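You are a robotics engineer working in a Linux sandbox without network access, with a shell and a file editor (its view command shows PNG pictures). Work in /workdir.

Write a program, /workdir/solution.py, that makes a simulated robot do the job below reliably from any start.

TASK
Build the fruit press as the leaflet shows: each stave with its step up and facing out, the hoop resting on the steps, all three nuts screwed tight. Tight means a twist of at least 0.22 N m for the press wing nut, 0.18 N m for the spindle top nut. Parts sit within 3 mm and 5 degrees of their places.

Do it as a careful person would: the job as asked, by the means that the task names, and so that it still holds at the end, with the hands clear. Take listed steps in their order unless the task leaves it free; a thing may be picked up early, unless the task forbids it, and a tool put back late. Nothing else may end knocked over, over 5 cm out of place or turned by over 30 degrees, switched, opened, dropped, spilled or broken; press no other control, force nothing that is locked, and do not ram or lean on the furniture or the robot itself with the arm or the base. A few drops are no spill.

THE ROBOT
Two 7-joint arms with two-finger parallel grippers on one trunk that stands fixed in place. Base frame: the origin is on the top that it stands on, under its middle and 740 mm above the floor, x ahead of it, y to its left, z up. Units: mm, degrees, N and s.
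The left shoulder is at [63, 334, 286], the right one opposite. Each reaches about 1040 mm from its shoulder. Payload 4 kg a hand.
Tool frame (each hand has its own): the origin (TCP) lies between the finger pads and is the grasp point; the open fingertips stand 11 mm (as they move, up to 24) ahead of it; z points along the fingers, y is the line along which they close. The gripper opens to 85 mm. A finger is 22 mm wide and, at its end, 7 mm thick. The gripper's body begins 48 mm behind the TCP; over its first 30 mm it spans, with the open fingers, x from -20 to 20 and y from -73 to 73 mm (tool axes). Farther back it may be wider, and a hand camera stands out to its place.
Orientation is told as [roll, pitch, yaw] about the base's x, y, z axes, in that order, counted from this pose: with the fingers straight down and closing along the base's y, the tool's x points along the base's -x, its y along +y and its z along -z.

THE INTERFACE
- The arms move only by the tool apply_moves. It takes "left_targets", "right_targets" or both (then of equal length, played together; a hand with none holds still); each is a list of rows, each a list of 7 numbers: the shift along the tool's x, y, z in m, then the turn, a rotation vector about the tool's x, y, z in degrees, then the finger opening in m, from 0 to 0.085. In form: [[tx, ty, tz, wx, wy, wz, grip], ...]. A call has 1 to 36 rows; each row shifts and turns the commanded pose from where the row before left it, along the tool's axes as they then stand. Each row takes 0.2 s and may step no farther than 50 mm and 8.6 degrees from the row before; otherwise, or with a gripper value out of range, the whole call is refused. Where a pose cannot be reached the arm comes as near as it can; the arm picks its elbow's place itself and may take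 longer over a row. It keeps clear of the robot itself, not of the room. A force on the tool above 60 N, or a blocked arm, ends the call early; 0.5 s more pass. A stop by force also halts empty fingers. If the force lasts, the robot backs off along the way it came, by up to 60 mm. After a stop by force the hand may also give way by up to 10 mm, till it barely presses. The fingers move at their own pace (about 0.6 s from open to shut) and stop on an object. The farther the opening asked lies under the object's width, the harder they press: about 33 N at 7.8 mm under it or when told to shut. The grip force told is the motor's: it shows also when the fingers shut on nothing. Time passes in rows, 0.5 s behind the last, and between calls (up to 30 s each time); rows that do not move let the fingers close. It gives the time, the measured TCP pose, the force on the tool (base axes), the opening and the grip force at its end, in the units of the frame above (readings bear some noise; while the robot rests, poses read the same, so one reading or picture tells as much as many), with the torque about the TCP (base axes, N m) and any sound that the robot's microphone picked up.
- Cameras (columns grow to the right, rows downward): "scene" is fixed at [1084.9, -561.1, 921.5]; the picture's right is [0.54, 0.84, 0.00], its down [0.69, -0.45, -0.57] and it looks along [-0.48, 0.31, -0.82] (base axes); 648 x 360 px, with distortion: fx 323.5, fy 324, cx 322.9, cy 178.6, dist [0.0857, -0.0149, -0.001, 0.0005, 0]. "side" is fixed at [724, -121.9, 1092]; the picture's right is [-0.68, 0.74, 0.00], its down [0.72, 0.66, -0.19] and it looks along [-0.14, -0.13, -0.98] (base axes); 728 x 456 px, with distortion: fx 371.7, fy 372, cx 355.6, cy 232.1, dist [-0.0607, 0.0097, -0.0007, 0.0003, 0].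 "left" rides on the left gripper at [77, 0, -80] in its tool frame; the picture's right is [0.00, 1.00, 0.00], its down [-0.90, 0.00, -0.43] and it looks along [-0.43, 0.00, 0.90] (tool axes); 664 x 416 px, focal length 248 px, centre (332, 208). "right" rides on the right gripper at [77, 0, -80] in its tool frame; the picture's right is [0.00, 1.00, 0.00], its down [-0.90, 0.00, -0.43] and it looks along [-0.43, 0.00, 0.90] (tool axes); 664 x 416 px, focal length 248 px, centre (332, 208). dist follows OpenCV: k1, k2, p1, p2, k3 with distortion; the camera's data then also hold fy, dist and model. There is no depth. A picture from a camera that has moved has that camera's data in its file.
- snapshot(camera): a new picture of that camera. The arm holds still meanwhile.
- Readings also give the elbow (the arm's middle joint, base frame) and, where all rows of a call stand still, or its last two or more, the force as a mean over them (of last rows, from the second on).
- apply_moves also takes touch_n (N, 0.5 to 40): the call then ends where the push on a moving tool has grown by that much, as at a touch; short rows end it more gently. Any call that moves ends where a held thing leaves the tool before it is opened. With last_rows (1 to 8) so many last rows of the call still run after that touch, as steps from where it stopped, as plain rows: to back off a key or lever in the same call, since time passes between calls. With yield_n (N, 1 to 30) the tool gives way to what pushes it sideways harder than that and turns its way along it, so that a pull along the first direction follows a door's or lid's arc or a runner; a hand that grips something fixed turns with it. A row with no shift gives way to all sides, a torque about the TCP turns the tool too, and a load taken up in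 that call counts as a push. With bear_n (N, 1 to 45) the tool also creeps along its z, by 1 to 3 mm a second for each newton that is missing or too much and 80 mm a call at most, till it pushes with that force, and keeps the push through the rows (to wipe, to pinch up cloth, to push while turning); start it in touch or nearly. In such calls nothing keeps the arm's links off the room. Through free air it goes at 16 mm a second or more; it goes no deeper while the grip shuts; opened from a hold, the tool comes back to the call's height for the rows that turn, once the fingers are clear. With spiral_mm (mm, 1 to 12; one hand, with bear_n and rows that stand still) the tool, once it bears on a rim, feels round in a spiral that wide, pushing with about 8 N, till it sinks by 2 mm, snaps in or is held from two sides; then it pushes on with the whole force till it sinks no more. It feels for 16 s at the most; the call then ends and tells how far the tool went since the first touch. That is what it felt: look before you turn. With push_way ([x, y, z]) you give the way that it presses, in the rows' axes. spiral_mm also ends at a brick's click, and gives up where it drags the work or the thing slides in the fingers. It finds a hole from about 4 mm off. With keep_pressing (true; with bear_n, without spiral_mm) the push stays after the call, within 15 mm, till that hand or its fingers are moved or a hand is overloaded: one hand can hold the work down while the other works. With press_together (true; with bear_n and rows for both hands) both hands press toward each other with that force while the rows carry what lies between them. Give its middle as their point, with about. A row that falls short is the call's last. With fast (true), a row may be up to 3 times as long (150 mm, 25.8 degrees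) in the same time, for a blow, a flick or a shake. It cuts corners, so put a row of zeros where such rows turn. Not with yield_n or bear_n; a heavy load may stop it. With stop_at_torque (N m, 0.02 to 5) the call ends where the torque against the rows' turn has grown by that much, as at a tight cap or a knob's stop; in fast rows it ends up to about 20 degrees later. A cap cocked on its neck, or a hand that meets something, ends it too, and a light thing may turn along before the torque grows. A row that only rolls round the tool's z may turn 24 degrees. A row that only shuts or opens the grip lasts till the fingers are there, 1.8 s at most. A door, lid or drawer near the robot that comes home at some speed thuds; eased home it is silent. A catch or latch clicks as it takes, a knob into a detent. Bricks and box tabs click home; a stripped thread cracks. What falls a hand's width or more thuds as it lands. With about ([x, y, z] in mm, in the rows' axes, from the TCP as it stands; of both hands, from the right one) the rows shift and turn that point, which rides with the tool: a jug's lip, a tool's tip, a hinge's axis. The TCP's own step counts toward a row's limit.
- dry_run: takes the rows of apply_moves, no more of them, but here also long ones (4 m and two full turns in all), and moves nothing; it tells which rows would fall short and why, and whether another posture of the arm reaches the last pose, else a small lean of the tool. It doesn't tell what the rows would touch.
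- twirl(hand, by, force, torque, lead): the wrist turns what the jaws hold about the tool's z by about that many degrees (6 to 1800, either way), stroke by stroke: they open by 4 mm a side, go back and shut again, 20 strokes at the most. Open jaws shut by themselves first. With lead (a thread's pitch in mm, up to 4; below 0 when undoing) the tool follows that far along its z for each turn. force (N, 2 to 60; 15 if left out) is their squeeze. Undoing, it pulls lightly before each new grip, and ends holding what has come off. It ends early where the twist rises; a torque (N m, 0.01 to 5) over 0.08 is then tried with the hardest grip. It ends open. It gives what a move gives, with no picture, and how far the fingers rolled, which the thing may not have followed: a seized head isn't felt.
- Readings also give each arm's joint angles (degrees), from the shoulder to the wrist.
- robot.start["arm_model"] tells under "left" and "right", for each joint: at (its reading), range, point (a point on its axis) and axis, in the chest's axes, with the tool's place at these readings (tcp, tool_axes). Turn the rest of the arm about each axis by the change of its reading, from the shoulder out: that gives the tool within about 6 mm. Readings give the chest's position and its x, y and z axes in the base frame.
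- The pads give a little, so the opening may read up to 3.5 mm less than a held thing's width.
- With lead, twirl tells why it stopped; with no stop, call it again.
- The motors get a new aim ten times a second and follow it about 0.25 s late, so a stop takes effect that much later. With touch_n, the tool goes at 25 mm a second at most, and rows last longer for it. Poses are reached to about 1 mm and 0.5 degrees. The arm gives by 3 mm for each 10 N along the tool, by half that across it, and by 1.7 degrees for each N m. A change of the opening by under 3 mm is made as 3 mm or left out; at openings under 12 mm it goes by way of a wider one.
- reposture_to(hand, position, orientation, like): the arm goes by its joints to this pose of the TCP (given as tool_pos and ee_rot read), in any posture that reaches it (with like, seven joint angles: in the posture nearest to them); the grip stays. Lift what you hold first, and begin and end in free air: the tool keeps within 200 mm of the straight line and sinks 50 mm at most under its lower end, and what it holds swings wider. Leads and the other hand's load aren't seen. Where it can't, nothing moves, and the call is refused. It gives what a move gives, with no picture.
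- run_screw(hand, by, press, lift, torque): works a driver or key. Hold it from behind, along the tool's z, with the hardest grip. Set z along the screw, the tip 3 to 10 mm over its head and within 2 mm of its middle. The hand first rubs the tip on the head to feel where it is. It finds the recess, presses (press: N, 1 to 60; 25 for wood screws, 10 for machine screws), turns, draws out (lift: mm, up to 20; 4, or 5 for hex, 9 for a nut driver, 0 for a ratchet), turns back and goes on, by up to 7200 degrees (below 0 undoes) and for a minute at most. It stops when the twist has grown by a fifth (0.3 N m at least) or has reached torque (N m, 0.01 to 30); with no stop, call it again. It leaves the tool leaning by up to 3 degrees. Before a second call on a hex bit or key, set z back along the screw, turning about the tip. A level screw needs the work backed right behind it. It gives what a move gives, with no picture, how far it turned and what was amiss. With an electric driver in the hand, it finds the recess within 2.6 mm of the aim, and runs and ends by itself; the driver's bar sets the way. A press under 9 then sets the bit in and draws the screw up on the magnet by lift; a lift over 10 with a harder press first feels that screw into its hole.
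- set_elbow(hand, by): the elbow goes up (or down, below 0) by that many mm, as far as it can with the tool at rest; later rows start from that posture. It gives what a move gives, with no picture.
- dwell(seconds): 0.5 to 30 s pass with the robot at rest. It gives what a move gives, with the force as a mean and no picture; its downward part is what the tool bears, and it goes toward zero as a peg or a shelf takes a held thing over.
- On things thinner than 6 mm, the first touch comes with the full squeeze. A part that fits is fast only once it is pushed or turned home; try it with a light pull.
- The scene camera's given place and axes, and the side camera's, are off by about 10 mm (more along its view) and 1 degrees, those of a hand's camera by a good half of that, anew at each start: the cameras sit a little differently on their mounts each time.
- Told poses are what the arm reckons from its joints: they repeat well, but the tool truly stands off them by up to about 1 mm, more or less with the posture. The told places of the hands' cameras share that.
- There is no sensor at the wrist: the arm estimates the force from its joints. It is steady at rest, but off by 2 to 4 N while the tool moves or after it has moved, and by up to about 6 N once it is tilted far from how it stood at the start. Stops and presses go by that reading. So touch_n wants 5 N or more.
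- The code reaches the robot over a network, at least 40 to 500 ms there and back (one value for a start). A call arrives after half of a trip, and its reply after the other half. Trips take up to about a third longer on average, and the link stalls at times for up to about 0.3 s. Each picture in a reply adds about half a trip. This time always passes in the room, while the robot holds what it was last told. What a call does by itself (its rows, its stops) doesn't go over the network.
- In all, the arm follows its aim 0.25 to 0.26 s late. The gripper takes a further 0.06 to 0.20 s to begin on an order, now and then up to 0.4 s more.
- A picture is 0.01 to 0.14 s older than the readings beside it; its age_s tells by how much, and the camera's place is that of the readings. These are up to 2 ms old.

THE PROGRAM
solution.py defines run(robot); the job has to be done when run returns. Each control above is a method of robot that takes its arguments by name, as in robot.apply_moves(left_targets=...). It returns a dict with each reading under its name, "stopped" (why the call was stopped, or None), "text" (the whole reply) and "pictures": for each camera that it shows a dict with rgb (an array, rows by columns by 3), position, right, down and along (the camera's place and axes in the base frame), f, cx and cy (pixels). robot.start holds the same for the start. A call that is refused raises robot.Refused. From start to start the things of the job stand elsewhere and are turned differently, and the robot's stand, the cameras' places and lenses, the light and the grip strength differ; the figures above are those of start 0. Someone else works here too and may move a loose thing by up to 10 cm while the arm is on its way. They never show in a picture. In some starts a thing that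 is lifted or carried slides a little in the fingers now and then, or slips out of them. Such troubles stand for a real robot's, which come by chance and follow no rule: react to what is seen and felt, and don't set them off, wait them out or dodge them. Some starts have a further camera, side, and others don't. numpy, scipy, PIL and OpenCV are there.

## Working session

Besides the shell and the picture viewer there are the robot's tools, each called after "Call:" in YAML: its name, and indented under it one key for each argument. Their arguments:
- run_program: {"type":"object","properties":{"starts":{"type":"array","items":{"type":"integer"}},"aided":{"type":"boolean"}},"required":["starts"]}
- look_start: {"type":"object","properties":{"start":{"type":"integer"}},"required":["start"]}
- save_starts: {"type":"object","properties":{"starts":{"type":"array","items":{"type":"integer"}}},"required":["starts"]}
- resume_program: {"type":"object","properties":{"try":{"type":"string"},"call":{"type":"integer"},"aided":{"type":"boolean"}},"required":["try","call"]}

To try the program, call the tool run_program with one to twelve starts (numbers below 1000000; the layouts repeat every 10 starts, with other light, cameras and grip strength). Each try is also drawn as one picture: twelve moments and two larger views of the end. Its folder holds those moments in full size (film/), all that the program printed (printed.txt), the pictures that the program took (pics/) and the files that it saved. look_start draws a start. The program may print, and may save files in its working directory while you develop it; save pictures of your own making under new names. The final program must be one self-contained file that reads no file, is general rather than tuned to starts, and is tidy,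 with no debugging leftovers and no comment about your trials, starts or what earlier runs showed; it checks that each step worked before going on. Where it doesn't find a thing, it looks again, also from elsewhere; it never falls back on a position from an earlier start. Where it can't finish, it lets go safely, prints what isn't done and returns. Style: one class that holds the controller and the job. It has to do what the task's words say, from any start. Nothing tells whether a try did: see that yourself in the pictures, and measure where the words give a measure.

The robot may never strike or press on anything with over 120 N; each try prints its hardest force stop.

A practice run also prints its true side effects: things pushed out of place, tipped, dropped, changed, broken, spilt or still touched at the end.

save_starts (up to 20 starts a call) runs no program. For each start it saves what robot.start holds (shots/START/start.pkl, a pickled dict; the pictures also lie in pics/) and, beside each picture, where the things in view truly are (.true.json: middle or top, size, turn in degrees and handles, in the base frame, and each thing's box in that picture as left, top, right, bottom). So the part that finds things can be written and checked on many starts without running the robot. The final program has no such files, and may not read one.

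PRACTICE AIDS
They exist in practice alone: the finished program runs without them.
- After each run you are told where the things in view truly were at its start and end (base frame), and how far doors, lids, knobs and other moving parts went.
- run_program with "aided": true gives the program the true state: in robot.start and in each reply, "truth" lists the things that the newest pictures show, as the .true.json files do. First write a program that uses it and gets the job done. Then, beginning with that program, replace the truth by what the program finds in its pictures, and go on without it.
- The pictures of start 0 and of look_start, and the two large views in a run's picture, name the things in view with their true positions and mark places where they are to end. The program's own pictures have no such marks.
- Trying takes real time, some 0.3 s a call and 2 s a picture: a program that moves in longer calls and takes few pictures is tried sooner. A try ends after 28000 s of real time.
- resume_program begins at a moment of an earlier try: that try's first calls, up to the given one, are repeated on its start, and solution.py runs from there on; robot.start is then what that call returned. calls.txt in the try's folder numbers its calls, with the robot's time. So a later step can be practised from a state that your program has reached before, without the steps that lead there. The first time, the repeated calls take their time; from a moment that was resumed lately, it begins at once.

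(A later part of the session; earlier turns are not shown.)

```bash
cd /workdir && ls && wc -l src/*.py && cat mk.sh && cat harness.py
```

```text
__pycache__
ba.py
base.py
cov.py
cov2.py
dev.py
exp
fake.py
harness.py
harness_old.py
kin.py
lg.sh
mk.sh
mounts19.pkl
mounts_pads.pkl
mounts_true.pkl
nuts0.pkl
pics
runs
shots
solution.py
src
src_old1
src_old2
src_old3
src_old4
src_old5
src_old6
src_old7
start0
sum22.py
t1.py
t10.py
t11.py
t12.py
t13.py
t14.py
t15.py
t16.py
t17.py
t18.py
t19.py
t2.py
t20.py
t21.py
t22.py
t23.py
t24.py
t25.py
t26.py
t27.py
t28.py
t29.py
t3.py
t30.py
t31.py
t32.py
t33.py
t34.py
t35.py
t36.py
t37.py
t38.py
t39.py
t4.py
t40.py
t41.py
t42.py
t43.py
t44.py
t45.py
t46.py
t47.py
t48.py
t49.py
t5.py
t50.py
t51.py
t52.py
t53.py
t54.py
t55.py
t56.py
t57.py
t58.py
t59.py
t6.py
t60.py
t61.py
t62.py
t63.py
t64.py
t65.py
t66.py
t67.py
t68.py
t69.py
t7.py
t70.py
t71.py
t72.py
t8.py
t9.py
tool.py
util.py
v
worlds
   331 src/a_geometry.py
   105 src/b_parts.py
   286 src/c_vision.py
   214 src/d_arm.py
   198 src/d_grips.py
  1076 src/e_control.py
     4 src/z_run.py
  2214 total
#!/bin/bash
# mk.sh        -> final solution.py ; mk.sh dev [experiment.py] -> with logging harness
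cd /workdir
if [ -n "$1" ]; then cat src/[a-y]_*.py harness.py $2 > solution.py; else cat src/*.py > solution.py; fi
python -c "import ast;ast.parse(open('/workdir/solution.py').read())"


# ---------------------------------------------------------------- dev harness
import json, pickle, time, os, sys, builtins, warnings, traceback, resource
warnings.simplefilter("ignore")
np.set_printoptions(precision=1, suppress=True, linewidth=200)
LIMIT=7500; T0=time.time(); LOG=open('log.txt','w')
def print(*a,**k):
    k.pop('flush',None); builtins.print(*a,file=LOG,flush=True,**k)
    if os.getcwd().startswith('/tmp/fake') or str(a[0]).startswith(('Setback','Giving','Not in','The ','Leaving','Looking','CRASH')): builtins.print(*a,**k)
def show(T): return 'None' if T is None else f'{np.round(T[:3,3],1).tolist()} rpy {np.round(Rotation.from_matrix(T[:3,:3]).as_euler("xyz",degrees=True),1).tolist()}'
def delta(A,B): return f'{np.round((B-A)[:3,3],1).tolist()} {np.round(rotation_vector(B@inverse(A)),1).tolist()}'
fit0,match0,search0=fit,match,search
def fit(s,T,views,spread,*a,**k):
    r=fit0(s,T,views,spread,*a,**k); f=sys._getframe(1); who=f.f_code.co_name
    if who in("refit","align","check_hold","recognise","approach"):
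        t=f.f_locals.get('thing') or f.f_locals.get('part')
        print(f'      {who} {t.name} {r.share:.2f} n{r.count} by {delta(T,r.pose)}')
        if who=='refit' and t.name=='stave' and sys._getframe(2).f_code.co_name=="approach":
            print(f'        facing margin {r.share-fit0(s,r.pose@turn(Z,180),views,spread,*a,**k).share:.2f}')
    return r
def search(s,poses,*a,**k):
    r=search0(s,poses,*a,**k); f=sys._getframe(1)
    if f.f_code.co_name=='check_hold':
        b=f.f_locals['kept']; T=f.f_locals['tool']
        if r.share>b.share+.04: print(f'      slid? {r.share:.2f} in tool {delta(inverse(T)@f.f_locals["part"].pose,inverse(T)@r.pose)}')
    return r
def match(thing,s,point,turns,views,others):
    t=time.time(); r=match0(thing,s,point,turns,views,others)
    print(f'      match {thing.name} near {np.round(point).astype(int).tolist()} {len(turns)}t {r.share:.2f} n{r.count} {show(r.pose)} {time.time()-t:.1f}s'); return r
class Dev(FruitPress):
    n = 0; nv = 0
    def call(self, control, **k):
        self.n += 1
        if time.time()-T0>LIMIT: raise TimeoutError
        try: r = super().call(control, **k)
        except RuntimeError as e: self.n -= 1; print('REFUSED',control,e); raise
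        if control != 'snapshot':
            extra = [l for l in r['text'].split('\n') if l and not l.startswith(('left_', 'right_', 'clock', 'chest')) and 'joints allow' not in l and not l.startswith(('hardest','stops so'))]
            o = {a: (len(b) if 'targets' in a else b) for a, b in k.items() if a not in ('like','hand','position','orientation')}
            R = self.reading; f=sys._getframe(1); who=[]
            while f and len(who)<2:
                if f.f_code.co_name not in("play","slide","call","run_route",'<genexpr>','swing_above_goal'): who.append(f.f_code.co_name)
                f=f.f_back
            print(f"#{self.n} t{r.get('clock')} {self.hand[0]} {who[1]}.{who[0]}", *o.values(), 'at', R('tool_pos'), R('ee_rot'), 'F', R('wrist_force'), 'Tz', R('ft_torque')[2], 'gap', R('finger_gap'), R('finger_force'), 'J', R('joint angles').round().astype(int), *(['\n      >>', extra] if extra else []))
        else:
            c = k['camera']; P = r['pictures'][c]; name = f'v{self.nv:03d}'; self.nv += 1
            cv2.imwrite(name + '.png', P['rgb'][:, :, ::-1])
            d = {k: (v.tolist() if hasattr(v, 'tolist') else v) for k, v in P.items() if k != 'rgb'}
            d['state'] = {k: v for k, v in self.readings.items() if k.startswith(('left_', 'right_'))}
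            d['truth'] = r.get('truth'); d['hand'] = c; d['mount'] = self.mounts[c].tolist(); d['table']=np.asarray(self.tables.get(c,np.zeros(3))).tolist()
            d['things'] = [(t.name, t.pose.tolist()) for t in self.things if t.pose is not None]
            json.dump(d, open(name + '.json', 'w'))
            print(f'#{self.n} snap {name}')
        return r
    def plan(self,part):
        t=time.time(); m=super().plan(part); g=m.grip
        print(f'PLAN {part.name} {m.hand} final {getattr(m,"final","PUSH")} score {m.score:.1f} w{g.width}{"R"*getattr(g,"rough",0)} grip {show(g.pose@DOWN)} tilt {angle_between((m.source@g.pose)[:3,2],-Z):.0f}->{angle_between((m.target@g.pose)[:3,2],-Z):.0f} to {show(m.target)} {time.time()-t:.1f}s'); return m
    def examine(self,part,lead,again=True):
        r=super().examine(part,lead,again); print('EXAMINED',part.name,r,show(part.pose)); return r
    def find_parts(self,views,*a):
        super().find_parts(views,*a); print('WORLD',*[f'\n   {t.name} {show(t.pose)}' for t in self.things[1:] if t.name!='stave'])
    def lower(self,berth):
        n=self.n; r=super().lower(berth); print('LOWERED',self.held.name,r,'calls',self.n-n,delta(self.base.pose@berth,self.held.pose)); return r
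    def press(self,goal,height):
        r=super().press(goal,height); T=self.tool()
        print(f'   PRESSED {self.held.name} to {r:.1f} off aim',np.round(T[:3,:3].T@(T-self.aim)[:3,3],1),'grip',show(inverse(self.held.grip.pose)@inverse(self.held.in_hand))); return r
    def land(self,berth):
        n=self.n; r=super().land(berth); print('LANDED',self.held.name,r,'calls',self.n-n,delta(self.base.pose@berth,self.held.pose)); return r
    def misplaced(self,part):
        r=super().misplaced(part)
        if r[0]<10: print('   off seat',part.name,np.array(r))
        return r
    def install(self,part):
        self.save(part); return super().install(part)
    def advance(self,part):
        self.save(part,False); super().advance(part)
    KEYS=('pose','berth','seat','leads','sure','tight')
    def save(self,part,loud=True):
        I=lambda t:None if t is None else [i for i,x in enumerate(self.things) if x is t][0]
        pickle.dump(dict(things=[({k:vars(t)[k] for k in self.KEYS if k in vars(t)},I(t.carrier)) for t in self.things],part=I(part),**{k:vars(self)[k] for k in ('aims','openings','hand','mounts','tables','n')}),open(f'at{self.n}.pkl','wb'))
        if loud: print(f'==== {part.name}: call {self.n}, t{self.readings["clock"]}, real {time.time()-T0:.0f} s, cpu {time.process_time():.0f} s, {resource.getrusage(resource.RUSAGE_SELF).ru_maxrss>>10} MB')
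    def restore(self,run,n):
        d=pickle.load(open(f'/workdir/runs/{run}/at{n}.pkl','rb'))
        for t,(v,c) in zip(self.things,d.pop('things')): vars(t).update(v); t.carrier=None if c is None else self.things[c]
        part=self.things[d.pop('part')]; vars(self).update(d); return part
def run(robot):
    d=Dev(robot)
    try: job(d)
    except Exception: print('CRASH',traceback.format_exc())
    print('==== end',d.readings['clock'],f'real {time.time()-T0:.0f} cpu {time.process_time():.0f}')
def job(d): d.build()
```

```bash
cd /workdir && cat src/d_grips.py
```

```text
# ---------------------------------------------------------------- the things, and how to know, hold and fit them

LIFT, PUSH = 30.0, 48.0


def make_thing(name, s, colour=None, middle=(0, 0, 0), girth=0, rests=(), tumbles=(), lookalikes=(), slack=0):
    """A thing on the table.

    Its colour shows within `girth` of the point `middle`, on a long thing `slack` farther. It mostly lies in one of
    the turns `rests`, and after a fall in any of `tumbles`; `lookalikes` are turns that change its looks but little.
    While it has a carrier, it rides along at the pose `berth` in the carrier's frame.
    """
    return Record(name=name, shape=s, colour=colour, middle=np.array(middle, float), girth=girth, rests=rests,
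                  tumbles=tumbles, lookalikes=[about(middle, R) for R in lookalikes], pose=None, carrier=None,
                  berth=None, slack=slack, radius=np.linalg.norm(corners(s)[:, :2], axis=1).max())


def make_part(thing, grips, twins, stands, seat, first_touch, lift, cradles=(), torque=0, rack=None, berth=None,
              release=0):
    """A thing that goes into the press, at the pose `seat` in the base's frame.

    It is let go `release` above its seat, is brought `lift` above that place and meets the press `first_touch`
    above it; a nut is tightened to `torque`. Its twins are the turns that leave it as it was, its stands the
    ways to set it down on the table, its cradles the places on the rack where it lies without rolling. Leads are
    poses where it may lie, and it is `sure` while its pose needs no closer look; views are the last close looks
    at it, and tries counts the moves planned since it last came up with the hand.
    """
    vars(thing).update(grips=grips, twins=np.array([about(thing.middle, R) for R in twins]), cradles=cradles,
                       stands=[grounded(thing.shape, T) for T in stands], seat=seat, first_touch=first_touch,
                       lift=lift, release=release, torque=torque, tight=not torque, carrier=rack, berth=berth,
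                       leads=[], sure=bool(rack), views=[], tries=0)
    return thing


def pinches(centre, closing, approach, width, tilts, bites, slides=(0,), spare=7.0, steepest=180, cost=0.0):
    """Grips across `closing`, tilted about it, whose fingertips pass the centre by each bite.

    A grip holds the tool's pose in the part's frame. Deep grips amid the pads cost least.
    Those tilted by no more than `steepest` are final: they will do for fitting the part.
    """
    grips = []
    for tilt, bite, slide, side in product(tilts, bites, slides, (1, -1)):
        z = turn(closing, tilt)[:3, :3] @ approach
        x = np.cross(side * closing, z)
        grips.append(Record(pose=frame(np.add(centre, (bite - fingertip(width)) * z + slide * x), z, x), width=width,
                            opening=min(width + 2 * spare, WIDE), rough=False,
                            cost=cost + (max(bites) - bite) / (np.ptp(bites) + 2) * 2 + abs(slide) * 0.15,
                            final=abs(tilt) <= steepest and (steepest > 0 or slide == 0)))
    return grips


def rough_grips(part):
    """Grips from all sides on the part as it lies. Those cost least that meet it deep and at opposite points."""
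    grips, balls = [], outline_balls(part.shape, 2)
    for R in attitudes(10, spun(15, 180)):
        axes = (inverse(part.pose) @ R @ DOWN)[:3, :3]
        points = (balls[:, :3] - part.middle) @ axes
        for slide, bite in product(both_ways(0, 8, 15), (6, 3, 0)) if R[2, 2] > 0.45 else ():
            between = (np.abs(points[:, 0] - slide) < 11.5) & (points[:, 2] < bite)
            if between.sum() > 8:
                reaches = [side * points[between, 1] + balls[between, 3] - 1 for side in (1, -1)]
                a, b = (points[between][reach > reach.max() - 1.5].mean(axis=0) for reach in reaches)
                width = 2 * np.ceil((reaches[0].max() + reaches[1].max()) / 2)
                cost = (4 * np.hypot(*(a - b)[::2]) / max(width, 4) + abs(slide) / 10
                        + max(0, 5 - bite + max(a[2], b[2])) / 2)
                if cost < 3.5 and width < 60:
                    centre = part.middle + axes @ (slide, (reaches[0].max() - reaches[1].max()) / 2, 0)
                    grips += pinches(centre, axes[:, 1], axes[:, 2], width, (0,), (bite,), (0,), 4, -1, cost)
    for grip in grips:
        grip.rough = True
    return grips


def push_grips(part, way):
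    """Grips without width that put the shut fingertips just behind the part, to push it this way."""
    points, middle, fingers, grips = corners(part.shape, part.pose), middle_of(part), hand_balls(0), []
    rear = middle + ((points - middle) @ way).min() * way
    for tool in (R @ DOWN for R in attitudes(24, spun(45)) if R[2, 2] > 0.6):
        lowest = (fingers[:, :3] @ tool[2, :3] - fingers[:, 3]).min()
        for back, height in product((-6, 0, 6, 12, 18), (3, 6.5, 10)):
            x, y, _ = rear - back * way - fingertip(0) * tool[:3, 2]
            pose = inverse(part.pose) @ shift(x, y, points[:, 2].min() + height - lowest) @ tool
            grips.append(Record(pose=pose, width=0, opening=0, cost=back / 10 + height / 2))
    return grips


def combined(first, then):
    return [B @ A for A, B in product(first, then)]


def leans(axis, *angles):
    return [turn(axis, angle) for angle in angles]


def make_fixtures():
    return [make_thing("base", base_shape(), "red", (0, 0, 30), 90, spun(10), lookalikes=leans(Z, 180)),
            make_thing("rack", rack_shape(), "blue", (0, -5, MAT_TOP), 135, spun(8)),
            make_thing("mat", box(270, 280, 0, MAT_TOP, step=6), "blue", (0, 0, MAT_TOP), 135, spun(5, 180)),
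            make_thing("leaflet", leaflet_shape(), "white", (0, 76, 132), 150, spun(6))]


def make_ring():
    """Gripped near an ear, the ring is apt to twist in the fingers."""
    thing = make_thing("ring", ring_shape(), "iron", (0, 0, 12), 62, spun(9, 180), attitudes(20, spun(20, 180)),
                       spun(36, 180)[1:])
    grips = [grip for a in range(36, 145, 9) for grip in pinches(
        50.8 * heading(a) + 11 * Z, heading(a), -Z, 24.5, both_ways(0, 10, 18, 26, 34), (8, 6, 4, 2), spare=8,
        cost=max(abs(a - 90) - 36, 0) / 3)]
    return make_part(thing, grips, spun(180), spun(30, 180), shift(z=PAN_FLOOR), POST_TOP - PAN_FLOOR, 190)


def make_stave(rack, berth):
    lying = combined(combined(spun(90, 180), leans(X, 90)), spun(10, 180))
    thing = make_thing("stave", stave_shape(), "oak", (0, 0, 51), 22, spun(15, 180) + lying,
                       attitudes(15, spun(45, 180)), [turn(axis, 180) for axis in (X, Y, Z)], 28)
    grips = pinches((0, 0, 80), Y, -Z, 12, both_ways(0, 8, 16, 24, 32), (22, 14, 7), both_ways(0, 4), spare=6)
    for closing, width in ((X, 24), (Y, 12)):
        grips += pinches((0, 0, 66), closing, -Z, width, both_ways(45, 60), (5, 2), both_ways(0, 7), 6, -1, 2)
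    return make_part(thing, grips, spun(360), spun(30), None, RING_HEIGHT, 110, rack=rack, berth=berth)


def make_hoop():
    """Only a deep grip keeps the hoop level. The inner finger then ends on the staves, just before the hoop is home."""
    thing = make_thing("hoop", tube(52, 55.8, 0, HOOP_HEIGHT), "red", (0, 0, HOOP_HEIGHT / 2), 60, spun(360),
                       attitudes(15, spun(360)))
    grips = [grip for bites, cost in (((12.5,), 0), ((8, 4), 3)) for grip in pinches(
        (53.5, 0, 22), X, -Z, 4, both_ways(0, 10, 20, 30, 40), bites, steepest=20, cost=cost)]
    return make_part(thing, grips, combined(spun(20), leans(X, 0, 180)), spun(360), shift(z=PAN_FLOOR + STAVE_STEP),
                     STAVE_HEIGHT - STAVE_STEP - 7, 88, release=7)


def make_plunger():
    thing = make_thing("plunger", plunger_shape(), "oak", (0, 0, 15), 39, spun(360) + combined(leans(X, 9), spun(45)),
                       attitudes(12, spun(360)))
    grips = (pinches((0, 0, 82), Y, -Z, 26, both_ways(0, 15, 30, 40, 50, 60), (14, 9), spare=6, steepest=15)
             + pinches((0, 0, 50), Y, -Z, 26, both_ways(45, 60, 75), (12, 7), steepest=-1, cost=2))
    return make_part(thing, grips, spun(20), spun(360), shift(z=PAN_FLOOR), STAVE_STEP + HOOP_HEIGHT, 185)


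def make_beam(rack):
    thing = make_thing("beam", beam_shape(), "oak", (0, 0, 8), 40, combined(leans(X, 0, 90, -90), spun(6, 180)),
                       attitudes(20, spun(15, 180)))
    grips = [grip for closing in (X, Y)
             for grip in pinches((0, 0, 66), closing, -Z, 10, both_ways(0, 10, 20, 30), (4.5,), spare=10)]
    grips += pinches((0, 0, 42), X, -Z, 16.2, both_ways(45, 60, 75), (9, 5), steepest=-1, cost=2)
    return make_part(thing, grips, spun(180), [], shift(z=POST_SHOULDER), 36, 55, [RACK_REST], 0, rack, RACK_REST)


def make_wing_nut(x):
    thing = make_thing("wing nut", wing_nut_shape(), "brass", (0, 0, 10), 16,
                       combined(leans(X, 90), spun(20)) + spun(20, 180), attitudes(20, spun(20, 180)))
    wing_tips = pinches((0, 0, 15.5), X, -Z, 42, range(-170, 181, 10), (9, 6, 4, 2.5), both_ways(0, 4, 7.5), steepest=0)
    between_wings = pinches((0, 0, 8.6), Z, -Y, 17.2, range(-60, 61, 10), (6.5, 4, 2), (0,), 5, -1, 1.5)
    hub_faces = pinches((0, 0, 5.5), Z, -Y, 11, range(-50, 51, 10), (-2, -3.6), both_ways(0, 4, 7), 5, -1, 4.5)
    cradles = [shift(*slot[:2, 3], RAIL_TOP + 6.3) @ lean @ turn(Z, 90) @ shift(z=-5.5)
               for slot in RACK_SLOTS for lean in leans(Y, 90, -90)]
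    return make_part(thing, wing_tips + between_wings + hub_faces, spun(180),
                     combined(leans(X, *both_ways(0, 18, 90)), spun(30, 180)), shift(x, 0, POST_SHOULDER + BEAM_HEIGHT),
                     POST_TOP - POST_SHOULDER - BEAM_HEIGHT, 45, cradles, 0.48)


def make_bar():
    thing = make_thing("bar", bar_shape(), "red", (0, 0, BAR_HEIGHT / 2), 15,
                       combined(combined(leans(X, 0, 90), leans(Y, 0, 14, -14)), spun(10, 180)),
                       combined(combined(leans(X, 0, 45, 90, 135), leans(Y, 0, 12, 24, 36, 48)), spun(10)))
    grips = (pinches((0, 0, 6), Y, -Z, 27.6, both_ways(0, 15, 30), (4, 2))
             + pinches((0, 9, 6), X, -Z, 27.6, (-30, -45, -60), (4, 2, 0), both_ways(0, 4, 7), 6, -1, 2))
    return make_part(thing, grips, combined(spun(180), leans(X, 0, 180)), spun(30, 180),
                     shift(z=POST_SHOULDER + SQUARE_FOOT), SPINDLE_TOP - SQUARE_FOOT, 45)


def make_top_nut():
    lying = combined(leans(X, 90), spun(20))
    thing = make_thing("top nut", top_nut_shape(), "black", (0, 0, 11), 13, spun(360) + lying,
                       attitudes(20, spun(360)), leans(X, 180))
    grips = pinches((0, 0, 11), Y, -Z, 27, range(-165, 181, 15), (6, 3.5, 1), both_ways(0, 3, 7), steepest=0)
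    return make_part(thing, grips, spun(30), spun(360) + combined(leans(X, 15, 90), spun(60)),
                     shift(z=POST_SHOULDER + SQUARE_FOOT + BAR_HEIGHT),
                     SPINDLE_TOP - SQUARE_FOOT - BAR_HEIGHT, 45, torque=0.3)


def heights_of(part):
    """How high the middle of the part may be, lying or standing."""
    return sorted({10, 22, max(22, part.middle[2] + 6)})


def is_round(part):
    return len(part.twins) > 10


def turning_grip(nut):
    return min((grip for grip in nut.grips if grip.final), key=lambda grip: grip.pose[2, 3])


def middle_of(thing, pose=None):
    return place(thing.pose if pose is None else pose, thing.middle)
```

```bash
cd /workdir && sed -n 1,560p src/e_control.py | head -c 29500
```

```text
# ---------------------------------------------------------------- the controller and the job

# A move that goes wrong raises the first of these; the second tells that no way, grip or part was found.
SETBACKS = RuntimeError, LookupError


class FruitPress:
    """Drives the robot, keeps track of where every thing lies, and builds the press.

    After a setback the part is looked for and tried again.
    """

    def __init__(self, robot):
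        self.robot = robot
        self.readings = robot.start
        self.arms = {hand: make_arm(robot.start, hand) for hand in HANDS}
        self.aims = {hand: self.tool(hand) for hand in HANDS}
        self.openings = dict.fromkeys(HANDS, WIDE)
        self.mounts = {hand: find_mount(make_view(robot.start["pictures"][hand])) for hand in HANDS}
        self.tables, self.dead_ends = {}, {hand: [] for hand in HANDS}
        self.hand, self.held, self.surveyed = "right", None, False
        self.bumps, self.heeded, self.searches = 0, 0, 0
        self.base, self.rack, self.mat, self.leaflet = self.fixtures = make_fixtures()
        self.ring = make_ring()
        self.staves = [make_stave(self.rack, berth) for berth in RACK_SLOTS]
        self.upper_parts = [make_hoop(), make_plunger(), make_beam(self.rack), make_wing_nut(-POST_X),
                            make_wing_nut(POST_X), make_bar(), make_top_nut()]
        self.parts = [self.ring, *self.staves, *self.upper_parts]
        self.stand = make_thing("robot", stand_shape(self.arms.values()))
        self.stand.pose = np.eye(4)
        self.things = [self.stand, *self.fixtures, *self.parts]

    # ------------------------------------------------------------ readings and plain moves

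    def reading(self, name, hand=None):
        return np.array(self.readings[f"{hand or self.hand}_{name}"], float)

    def tool(self, hand=None):
        roll, pitch, yaw = self.reading("ee_rot", hand)
        return shift(*self.reading("tool_pos", hand)) @ turn(Z, yaw) @ turn(Y, pitch) @ turn(X, roll) @ DOWN

    @property
    def aim(self):
        return self.aims[self.hand]

    @property
    def arm(self):
        return self.arms[self.hand]

    def call(self, control, **arguments):
        try:
            reply = getattr(self.robot, control)(**arguments)
        except self.robot.Refused as refusal:
            raise RuntimeError(f"the robot refused: {refusal}") from refusal
        if "right_tool_pos" in reply:
            self.readings = reply
            if self.held:
                self.held.pose = self.tool() @ self.held.in_hand
        return reply

    def play(self, way, openings=None, **options):
        """Send the tool through these poses, one a row. Tells whether all rows ran."""
        openings = np.broadcast_to(self.openings[self.hand] if openings is None else openings, len(way))
        start = self.aim
        steps = [inverse(A) @ B for A, B in zip([start, *way], way)]
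        rows = [[*map(float, S[:3, 3] / 1000), *map(float, rotation_vector(S)), float(opening) / 1000]
                for S, opening in zip(steps, openings)]
        for first in range(0, len(rows), 36):
            reply = self.call("apply_moves", **{f"{self.hand}_targets": rows[first:first + 36]}, **options)
            last = min(first + 36, len(rows)) - 1
            self.aims[self.hand], self.openings[self.hand] = way[last], float(openings[last])
            if reply["stopped"] or "out of reach" in reply["text"]:
                self.aims[self.hand] = tool = self.tool()
                if "on the row's line" in reply["text"]:
                    line = through(start, way, stride=0.25, angle=0.25)
                    self.aims[self.hand] = min(line, key=lambda T: sum(apart(T, tool)))
                return False
        return True

    def take_bearings(self):
        """In free air, go by where the tool truly stands: the sum of its rows drifts off that."""
        self.aims[self.hand] = self.tool()

    def slide(self, *poses, speed=120.0, **options):
        """Straight through these poses, at this many mm a second."""
        return self.play(through(self.aim, poses, stride=speed / 5), **options)

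    def rise(self, height):
        return self.slide(within_reach(self.arm, lifted(self.aim, height)[None], NEAREST, FARTHEST)[0])

    def set_fingers(self, opening):
        return self.play([self.aim], opening)

    def squeeze(self, grip):
        """Shut the fingers hard. Tells whether they hold a thing of the grip's width, or with a rough grip of any."""
        shut = self.set_fingers(0 if grip.rough else max(grip.width - 11, 0))
        if grip.rough:
            grip.width = max(float(self.reading("finger_gap")), 4)
        return shut and self.gripping(grip.width)

    def holding(self):
        return self.reading("finger_force") > 8 and self.reading("finger_gap") > 1.5

    def gripping(self, width):
        return self.holding() and -4.5 < self.reading("finger_gap") - width < 2.5

    # ------------------------------------------------------------ keeping clear

    def remoteness(self, points):
        """How far the points lie beyond the part of the table where the work is done."""
        if not self.surveyed:
            return np.full(points.shape[:-1], np.inf)
        centres = [thing.pose[:2, 3] for thing in (self.base, self.rack, self.mat)]
        return np.min([np.hypot(points[..., 0] - x, points[..., 1] - y) for x, y in centres], axis=0) - WORK_RADIUS

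    def gaps(self, balls, ignore=(), enough=20.0):
        """For each set of balls, its least distance to the table, the things on it and what may stand unseen."""
        heights = balls[..., 2]
        room = np.minimum(heights, np.maximum(heights - UNSEEN_HEIGHT, -self.remoteness(balls))) - balls[..., 3]
        return np.minimum(room.min(axis=1), self.thing_gaps(balls, ignore, enough))

    def thing_gaps(self, balls, ignore, enough):
        things = [t for t in self.things if t.pose is not None and not any(t is u for u in (self.held, *ignore))]
        return np.min([np.full(len(balls), enough), *(gaps_to(t.shape, t.pose, balls, enough) for t in things)], axis=0)

    def load_balls(self):
        """The working hand and what it holds, in the tool's frame."""
        balls = hand_balls(self.reading("finger_gap"))
        if self.held:
            balls = np.vstack([balls, place_balls(self.held.in_hand[None], outline_balls(self.held.shape))[0]])
        return balls

    def arm_gaps(self, hand, postures):
        """How far the arm keeps from the things, from its own hand and from the other arm, once that is idle."""
        def arm_and_hand(arm, postures):
            outline = np.array([(0, 0, z, 75) for z in (-40, -150, -250)] + [(60, 0, -130, 55)], float)
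            return np.hstack([arm_balls(arm, postures), place_balls(arm_chain(arm, postures)[0], outline)])

        def between(A, B):
            return np.min([np.linalg.norm(A[..., :3] - ball[:, None, :3], axis=2) - A[..., 3] - ball[:, None, 3]
                           for ball in B.transpose(1, 0, 2)], axis=(0, 2))

        other = self.arms[OTHER[hand]]
        idle = self.reading("joint angles", OTHER[hand])[None] if hand == self.hand else rest_posture(other)
        mine = arm_and_hand(self.arms[hand], postures)
        return np.min([self.gaps(mine[:, 3:18], enough=30), self.thing_gaps(mine[:, :3], [self.stand], 30),
                       between(mine[:, :9], mine[:, 18:]) - 10, between(mine, arm_and_hand(other, idle))], axis=0)

    def find_route(self, goal, then=(), swivel=np.inf):
        """A clear way of rows to the goal and on through `then`, that ends with the elbow swivelled no farther."""
        def clear(way):
            poses = through(start, way, stride=14, angle=4)
            away = (np.linalg.norm(poses[:, None, :2, 3] - ends[:, :2, 3], axis=2)
                    + 60 * np.linalg.norm(poses[:, None, :3, :3] - ends[:, :3, :3], axis=(2, 3)))
            return (self.gaps(place_balls(poses, balls)) >= np.minimum(margins + 0.2 * away, 14).min(axis=1)).all()

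        arm, start, balls, posture = self.arm, self.aim, self.load_balls(), self.reading("joint angles")
        ends = np.array([start, goal])
        spans = np.linalg.norm(stretch(arm, ends), axis=1)
        margins = np.clip(self.gaps(place_balls(ends, balls)) - 1.5, (-np.inf, -1), 8)
        least_leeway = min(4, leeway(arm, posture[None])[0] - 1)
        least_gap = min(8, self.arm_gaps(self.hand, posture[None])[0] - 6)
        detours = product((0, 120, -120), ends[:, 2, 3].max() + (0, 45, 90, 140, 200, 270))
        for (aside, height), long_way in product([(0, None), *detours], (False, True)):
            if height is None:
                way = blend(start, goal, long_way=long_way)
            else:
                A, B = (lifted(T, height - T[2, 3]) for T in ends)
                level_leg = blend(A, B, long_way=long_way)
                bow = np.sin(np.linspace(0, np.pi, len(level_leg) + 1)[1:, None])
                level_leg[:, :3, 3] += aside * bow * unit(np.cross(Z, B[:3, 3] - A[:3, 3]))
                way = np.concatenate([blend(start, A), level_leg, blend(B, goal)])
            way = within_reach(arm, way, min(NEAREST + 15, *spans), max(FARTHEST - 15, *spans))
            way = through(start, [*way[:-1], goal], stride=48, angle=8.4)
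            postures = track(arm, posture, [*way, *through(goal, [goal, *then])])
            if (leeway(arm, postures).min() > least_leeway and abs(postures[-1, 2]) < swivel
                    and self.arm_gaps(self.hand, postures).min() > least_gap and clear(way)):
                return way
        return None

    def swing_to(self, posture):
        """Go by the joints to this posture, if that way is clear."""
        postures = np.linspace(self.reading("joint angles"), posture, 40)
        tools = arm_chain(self.arm, postures)[0]
        if (leeway(self.arm, postures[-1:])[0] < 5 or self.arm_gaps(self.hand, postures).min() < 8
                or self.gaps(place_balls(tools, self.load_balls()), enough=30).min() < 25):
            return False
        goal = tools[-1]
        angles = Rotation.from_matrix((goal @ DOWN)[:3, :3]).as_euler("ZYX", degrees=True)[::-1]
        try:
            reply = self.call("reposture_to", hand=self.hand, position=goal[:3, 3].tolist(),
                              orientation=angles.tolist(), like=posture.tolist())
        except RuntimeError:
            return False
        self.check_arrival(not reply["stopped"])
        return True

    def raised(self, pose, height):
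        """The pose, raised to this height at least and well within the arm's reach."""
        return within_reach(self.arm, lifted(pose, max(0, height - pose[2, 3]))[None], 300, 690)[0]

    def check_arrival(self, arrived):
        self.take_bearings()
        if not arrived:
            reason = self.readings["stopped"] or "out of reach"
            self.bumps += "force" in reason or "blocked" in reason
            raise RuntimeError(f"the hand was stopped on its way ({reason})")

    def run_route(self, way):
        """Follow a way through free air; slowly, once the hand has met something there."""
        self.check_arrival(self.play(through(self.aim, way, stride=16, angle=3) if self.bumps else way))

    def withdraw(self, height=None):
        """Raise the hand to this height, or else take it to its rest, as far as there is a clear way."""
        if height or not self.swing_to(rest_posture(self.arm)[0]):
            way = self.find_route(self.raised(self.aim, height) if height else rest_pose(self.arm))
            if way is not None:
                self.run_route(way)

    def travel(self, goal, opening=None, then=()):
        """Go to the goal through free air, in a posture from which the poses `then` can be reached."""
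        def swing_above_goal(height, ahead):
            last, *back = [*then[::-1], goal, self.raised(shift(ahead) @ goal, height)]
            return self.swing_to(track(self.arm, elbow_up(self.arm, last[None])[0], through(last, back))[-1])

        self.take_bearings()
        if opening is not None and opening < self.openings[self.hand]:
            self.set_fingers(opening)
        way = self.find_route(goal, then, 35 if len(then) else 55)
        for height, ahead, swivel in ((150, 0, 35), (250, 100, 45), (340, 200, 60), (420, 0, 90), (None, 150, 60),
                                      (None, 0, 90)):
            if way is None:
                if not any(swing_above_goal(h, ahead) for h in (180, 260, 340, 420)):
                    self.withdraw(height)
                way = self.find_route(goal, then, swivel)
        if way is None:
            raise LookupError("found no clear way for the hand")
        self.run_route(way)
        if opening is not None and opening > self.openings[self.hand]:
            self.set_fingers(opening)

    def change_to(self, hand):
        """Put the working hand out of the way and go on with this one."""
        if hand != self.hand:
            self.travel(rest_pose(self.arm))
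            self.swing_to(rest_posture(self.arm)[0])
            self.hand = hand

    # ------------------------------------------------------------ keeping track of the things

    def riders(self, thing):
        return [rider for rider in self.parts if rider.carrier is thing]

    def loaded(self, thing):
        """The shape of the thing and all that rides on it."""
        riders = [moved(rider.shape, rider.berth) for rider in self.riders(thing)]
        return join(thing.shape, *riders) if riders else thing.shape

    def set_pose(self, thing, pose):
        thing.pose = pose
        if thing.carrier:
            thing.berth = inverse(thing.carrier.pose) @ pose
        for rider in self.riders(thing):
            rider.pose = None if pose is None else pose @ rider.berth

    def known(self, thing):
        """All else whose place is known."""
        return [t for t in self.things if t.pose is not None and t is not thing and t.carrier is not thing]

    def others(self, thing):
        return [(t.shape, t.pose) for t in self.known(thing)]

    def outline(self, things, margin):
        """Points that ring these things at this distance, seen from above."""
        points = np.vstack([corners(thing.shape, thing.pose)[:, :2] for thing in things])
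        return (points[ConvexHull(points).vertices, None] + circle(margin, 8)).reshape(-1, 2)

    def settle(self, part, pose):
        """The pose, made level and set on what lies beneath where it very nearly is so, and not below the ground."""
        middle, axis = middle_of(part, pose), max((*pose[:3, :3].T, *-pose[:3, :3].T), key=lambda axis: axis[2])
        if angle_between(axis, Z) < 2.5:
            pose = about(middle, turn(swing(axis, Z))) @ pose
        points = corners(part.shape, pose)
        foot = points[:, 2].min()
        on_mat = any(outside(corners(mat.shape, mat.pose), middle) < -part.radius for mat in (self.rack, self.mat))
        ground = MAT_TOP * on_mat
        for z in (ground, MAT_TOP, BLOCK_TOP, PAN_FLOOR):
            feet = np.array([[(x, y, z, 0) for x, y, height in points if height < foot + 1]])
            if foot < ground or abs(foot - z) < 2.5 and abs(self.gaps(feet, self.parts)[0]) < 0.3:
                return lifted(pose, z - foot)
        return pose

    def refit(self, thing, views, spread, reaches=(5, 3, 2, 1.5), axes=None, least=SEEN):
        """Bring the thing's pose in line with these views. Tells whether they show it there."""
        result = fit(self.loaded(thing), thing.pose, views, spread, reaches, self.others(thing), axes)
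        if result.share > least:
            self.set_pose(thing, result.pose)
        return result.share > least

    # ------------------------------------------------------------ looking and finding

    def view_of(self, reply, hand):
        view = make_view(reply["pictures"][hand], self.mounts[hand], self.tables.get(hand))
        mask_fingers(view, self.reading("finger_gap", hand))
        return view

    def look(self):
        return self.view_of(self.call("snapshot", camera=self.hand), self.hand)

    def viewpoints(self, hand, point, eyes, views):
        """Tool poses that put the hand's camera at these eyes, each with its merit, the best first."""
        arm = self.arms[hand]
        tools = np.array([frame(eye, point - eye, heading(a)) for eye in eyes for a in range(0, 360, 30)])
        tools = tools @ turn(X, -6) @ inverse(CAMERA)
        spans = np.linalg.norm(stretch(arm, tools), axis=1)
        tools = tools[(tools[:, 2, 2] < -0.45) & (spans > NEAREST + 10) & (spans < FARTHEST)]
        if not len(tools):
            return []
        postures = elbow_up(arm, tools)
        sides = unit((tools @ CAMERA)[:, :3, 3] - point)
        merit = 40 * sides[:, 2] - 0.06 * np.abs(postures - self.reading("joint angles", hand)).sum(axis=1)
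        for view in views:
            merit -= 130 * np.maximum(0.68 - np.linalg.norm(sides - unit(view.pose[:3, 3] - point), axis=1), 0)
        clear = ((leeway(arm, postures) > 12) & (self.arm_gaps(hand, postures) > 20)
                 & (self.gaps(place_balls(tools, hand_balls(WIDE)), enough=30) > 25))
        return [Record(hand=hand, pose=tools[i], merit=merit[i] - (0 if hand == self.hand else 25))
                for i in sorted(np.nonzero(clear)[0], key=lambda i: -merit[i])[:3]]

    def peek(self, thing, point, reach, views=()):
        """Look at this point of the thing from about this far, and from another side than these views did."""
        sides = np.array([turn(heading(a), slant)[:3, 2] for a in range(0, 360, 30) for slant in (8, 22, 36, 50)])
        for eyes in (point + factor * reach * sides for factor in (1, 1.3, 1.7, 2.2)):
            for s, T in self.others(thing):
                free = [not hidden(s, T, eye, point[None])[0] for eye in eyes]
                eyes = eyes[free] if sum(free) > 3 else eyes
            places = [place for hand in HANDS for place in self.viewpoints(hand, point, eyes, views)]
            for place in sorted(places, key=lambda place: -place.merit):
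                try:
                    self.change_to(place.hand)
                    self.travel(place.pose, WIDE)
                    return self.look()
                except LookupError as setback:
                    print(f"Looking from elsewhere: {setback}.")
        raise LookupError("found no place to look from")

    def two_views(self, thing, point, reach):
        first = self.peek(thing, point, reach)
        return [first, self.peek(thing, point, reach, [first])]

    def overview(self, hand, count=6, slew=0.0):
        """Pictures of the table from high above."""
        self.change_to(hand)
        self.withdraw(400)
        views = []
        for pose in overview_poses(self.arm, slew)[:count]:
            try:
                self.travel(pose, None if self.held else WIDE)
                views.append(self.look())
            except LookupError as setback:
                print(f"Leaving out a picture: {setback}.")
        return views

    def find_fixtures(self, views, least=FOUND):
        """Find the base, the rack, the mat and the leaflet. Each stays where it was, unless it is clearly elsewhere."""
        stays = [(thing, thing.pose, 0.0 if thing.pose is None else
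                  fit(self.loaded(thing), thing.pose, views, (2, 2, 0, 0, 0, 1), (3, 2, 1.5)).share)
                 for thing in self.fixtures]
        stays = [(thing, pose, share) for thing, pose, share in stays if share < FOUND]
        for thing, _, _ in stays:
            self.set_pose(thing, None)
        for thing, pose, share in stays:
            area = circle(650, x=500) if self.base.pose is None else self.outline([self.base], 450)
            known = [t for t in self.known(thing) if t is not self.held]
            fits = [match(thing, self.loaded(thing), point, thing.rests, views, self.others(thing))
                    for point in sightings(thing, views, area, thing.middle[2:], known)[:3]]
            fits = [result for result in fits if result.share > max(least, share + 0.1)
                    and (pose is None or distance(middle_of(thing, result.pose), middle_of(thing, pose)) < 160)]
            self.set_pose(thing, likeliest(fits).pose if fits else pose)

    def sightings_of(self, part, views, area, heights):
        """Where the part's colour shows in this area: only on the table, near the work and within reach."""
        top, shoulders = self.outline([self.stand, *self.fixtures], 130), [arm.points[1] for arm in self.arms.values()]
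        return [point for point in sightings(part, views, top if area is None else area, heights, self.known(part))
                if outside(top, point) < 0 and self.remoteness(point) < -60
                and any(distance(point, s) < ARM_LENGTH and point[0] > s[0] - 120 for s in shoulders)]

    def find_parts(self, views, wanted=None):
        """Get leads to all the parts that lie loose within reach. For the wanted one, weigh every sighting."""
        loose = [part for part in self.parts if not part.carrier and part is not self.held]
        for part in loose:
            part.pose, part.sure = None, False
        for part in loose:
            fits = []
            for point in self.sightings_of(part, views, None, heights_of(part))[:12]:
                fits.append(match(part, part.shape, point, part.rests, views, self.others(part)))
                if fits[-1].share > CLEAR and part is not wanted:
                    break
            fits.sort(key=lambda result: 2 / np.sqrt(result.count + 1) - result.share)
            part.leads = [self.settle(part, result.pose) for result in fits[:4]]
            part.pose = part.leads[0] if fits and fits[0].share > FOUND else None

    def calibrate(self, views):
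        """Settle how each hand's camera sits and what the table looks like to it, and find the fixtures."""
        def remount(hand, mount):
            self.mounts[hand] = mount
            for view in views[hand]:
                view.pose, view.table = view.told @ mount, self.tables[hand]

        for hand in HANDS:
            self.tables[hand] = table_shade(views[hand])
            remount(hand, middle_pose([self.mounts[hand], *map(find_mount, views[hand])]))
        self.find_fixtures(views["right"] + views["left"])
        landmarks = [thing for thing in (self.base, self.rack) if thing.pose is not None]
        for hand in HANDS * 2 if landmarks else ():
            for thing in landmarks:
                self.refit(thing, views["right"] + views["left"], (3, 3, 0, 0, 0, 1), (3, 2, 1.5))
            scene = join(*[moved(self.loaded(thing), thing.pose) for thing in landmarks])
            remount(hand, trim_mount(self.mounts[hand], views[hand], scene))

    def first_survey(self):
        """Raise both hands, look over the table with each, and find all the things."""
        views = {hand: [self.view_of(self.robot.start, hand)] for hand in HANDS}
        for self.hand in HANDS[::-1]:
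            self.travel(self.raised(self.aim, 400))
        for hand, count in (("left", 4), ("right", 6)):
            views[hand] += self.overview(hand, count)
        self.calibrate(views)
        views = views["right"] + views["left"]
        for slew, least in ((15, FOUND), (-15, SEEN), (None, None)):
            missing = [thing.name for thing in self.fixtures if thing.pose is None]
            if not missing:
                self.surveyed = True
                return self.find_parts(views)
            if slew:
                views = self.overview("left", 5, slew) + self.overview("right", 5, slew) or views
                self.find_fixtures(views, least)
        raise LookupError(f"cannot find the {' and the '.join(missing)}")

    def survey(self, wanted=None, thorough=False):
        """Look over the table again; to be thorough, with both hands and also from closer by."""
        views = self.overview(self.hand, slew=15 * thorough)
        if thorough:
            views += self.overview(OTHER[self.hand])
        if not views:
            raise LookupError("got no picture of the table")
        self.find_fixtures(views)
        for thing in (self.rack, self.base, self.mat) if thorough else ():
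            views += self.two_views(thing, middle_of(thing), 300)
        self.find_parts(views, wanted)

    def recognise(self, part, lead, views):
        """The part's best fit in these close views: at the lead, or else where its colour shows round there."""
        def best_match(point, *fits):
            for turns in (part.rests, part.tumbles):
                near = match(part, part.shape, point, turns, views, others)
                tipped = [turn(heading(a), lean) @ shift(*-near.pose[:3, 3]) @ near.pose
                          for a in range(0, 360, 45) for lean in (5, 11)]
                fits += near, match(part, part.shape, middle_of(part, near.pose), tipped, views, others)
                if likeliest(fits).share > CLEAR and part.girth > 20:
                    break
            return likeliest(fits)

        def in_seat(result):
            return distance(result.pose[:3, 3], (self.base.pose @ part.seat)[:3, 3]) < 9

        point, others = middle_of(part, lead), self.others(part)
        at_lead = fit(part.shape, lead, views, (3, 3, 2, 5, 5, 5), others=others)
        best = best_match(point, at_lead if in_seat(at_lead) else weighed(part, at_lead, views, others))
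        if in_seat(best) and best.share > FOUND:
            best.share = max(best.share, CLEAR)
        if best.share < CLEAR:
            points = self.sightings_of(part, views, circle(130, 24, *point[:2]), [*heights_of(part), 40])
            best = likeliest([best, *map(best_match, points[:2])])
        return best

    def examine(self, part, lead, again=True):
        """Look closely for the part at or near the lead. Tells whether it is there."""
        part.carrier, part.pose, point = None, lead, middle_of(part, lead)
        part.views = self.two_views(part, point, min(115 + np.ptp(corners(part.shape), axis=0).max(), 260))
        best = self.recognise(part, lead, part.views)
        astray = distance(middle_of(part, best.pose), point)
        if again and best.share > SEEN and astray > 25:
            return self.examine(part, self.settle(part, best.pose), False)
        part.sure = best.share > (FOUND if astray < 25 + part.slack else CLEAR) and astray < 80
        part.pose = self.settle(part, best.pose) if part.sure else None
        return part.sure

    def locate(self, part):
        """Follow the leads to the part, and get new ones while it is not found."""
        for thorough in (False, True, None):
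            while part.leads:
                if self.examine(part, part.leads.pop(0)):
                    part.leads = []
                    return
            if thorough is not None:
                self.survey(part, thorough)
                part.leads = [part.pose] if part.carrier else part.leads + [self.base.pose @ part.seat] * thorough
        self.searches += 1
        raise LookupError("it is nowhere to be seen")

    def doubt(self, part):
        """After several tries in vain, see first whether the part is not rather somewhere else."""
        here, part.tries = part.pose, part.tries + 1
        self.survey(part, True)
        part.leads = [lead for lead in part.leads if distance(lead[:3, 3], here[:3, 3]) > 30] + [here]

    # ------------------------------------------------------------ choosing grips

    def rate_grips(self, hand, part, poses, grips, lift):
        """How well each grip suits the part at each pose, when the hand comes and goes straight up and down."""
        arm = self.arms[hand]
        tools = (poses[:, None] @ np.array([grip.pose for grip in grips])).reshape(-1, 4, 4)
        which_pose, which_grip = np.divmod(np.arange(len(tools)), len(grips))
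        tilts = np.degrees(np.arccos(np.clip(-tools[:, 2, 2], -1, 1)))
        live = np.nonzero(tilts < 73)[0]
        for height in (0, lift):
            span = np.linalg.norm(stretch(arm, lifted(tools[live], height)), axis=1)
            live = live[(span > NEAREST) & (span < FARTHEST)]
        scores = np.full(len(tools), -np.inf)
        for some in np.array_split(live, len(live) // 3000 + 1) if len(live) else ():
            postures = [elbow_up(arm, tools[some])]
            for height in np.linspace(0, lift, int(lift / 50) + 2)[1:]:
                postures.append(follow(arm, postures[-1], lifted(tools[some], height)))
            free = np.min([leeway(arm, q) for q in postures], axis=0)
            clear = (free > 7) & (self.arm_gaps(hand, postures[0]) > 20)
            scores[some[clear]] = np.minimum(free[clear], 30) * 0.08
        scores -= np.array([grip.cost for grip in grips])[which_grip] + tilts * 0.025
        for dead_end in self.dead_ends[hand]:
            scores -= 2.5 * (np.linalg.norm((tools - dead_end) * (60, 60, 60, 1), axis=(1, 2)) < 45)
        room = np.full(len(tools), 5.0)
        for width, opening in {(grip.width, grip.opening) for grip in grips}:
            alike = np.array([(grip.width, grip.opening) == (width, opening) for grip in grips])[which_grip]
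            alike = np.nonzero(alike & (scores > -np.inf))[0]
            shut, closing, wide = (hand_balls(gap) for gap in (width, width + 4, opening))
            rising = [(height, wide, 0.5) for height in np.linspace(0, lift, int(lift / 14) + 2)]
            for some in np.array_split(alike, len(alike) // 1500 + 1):
  
```

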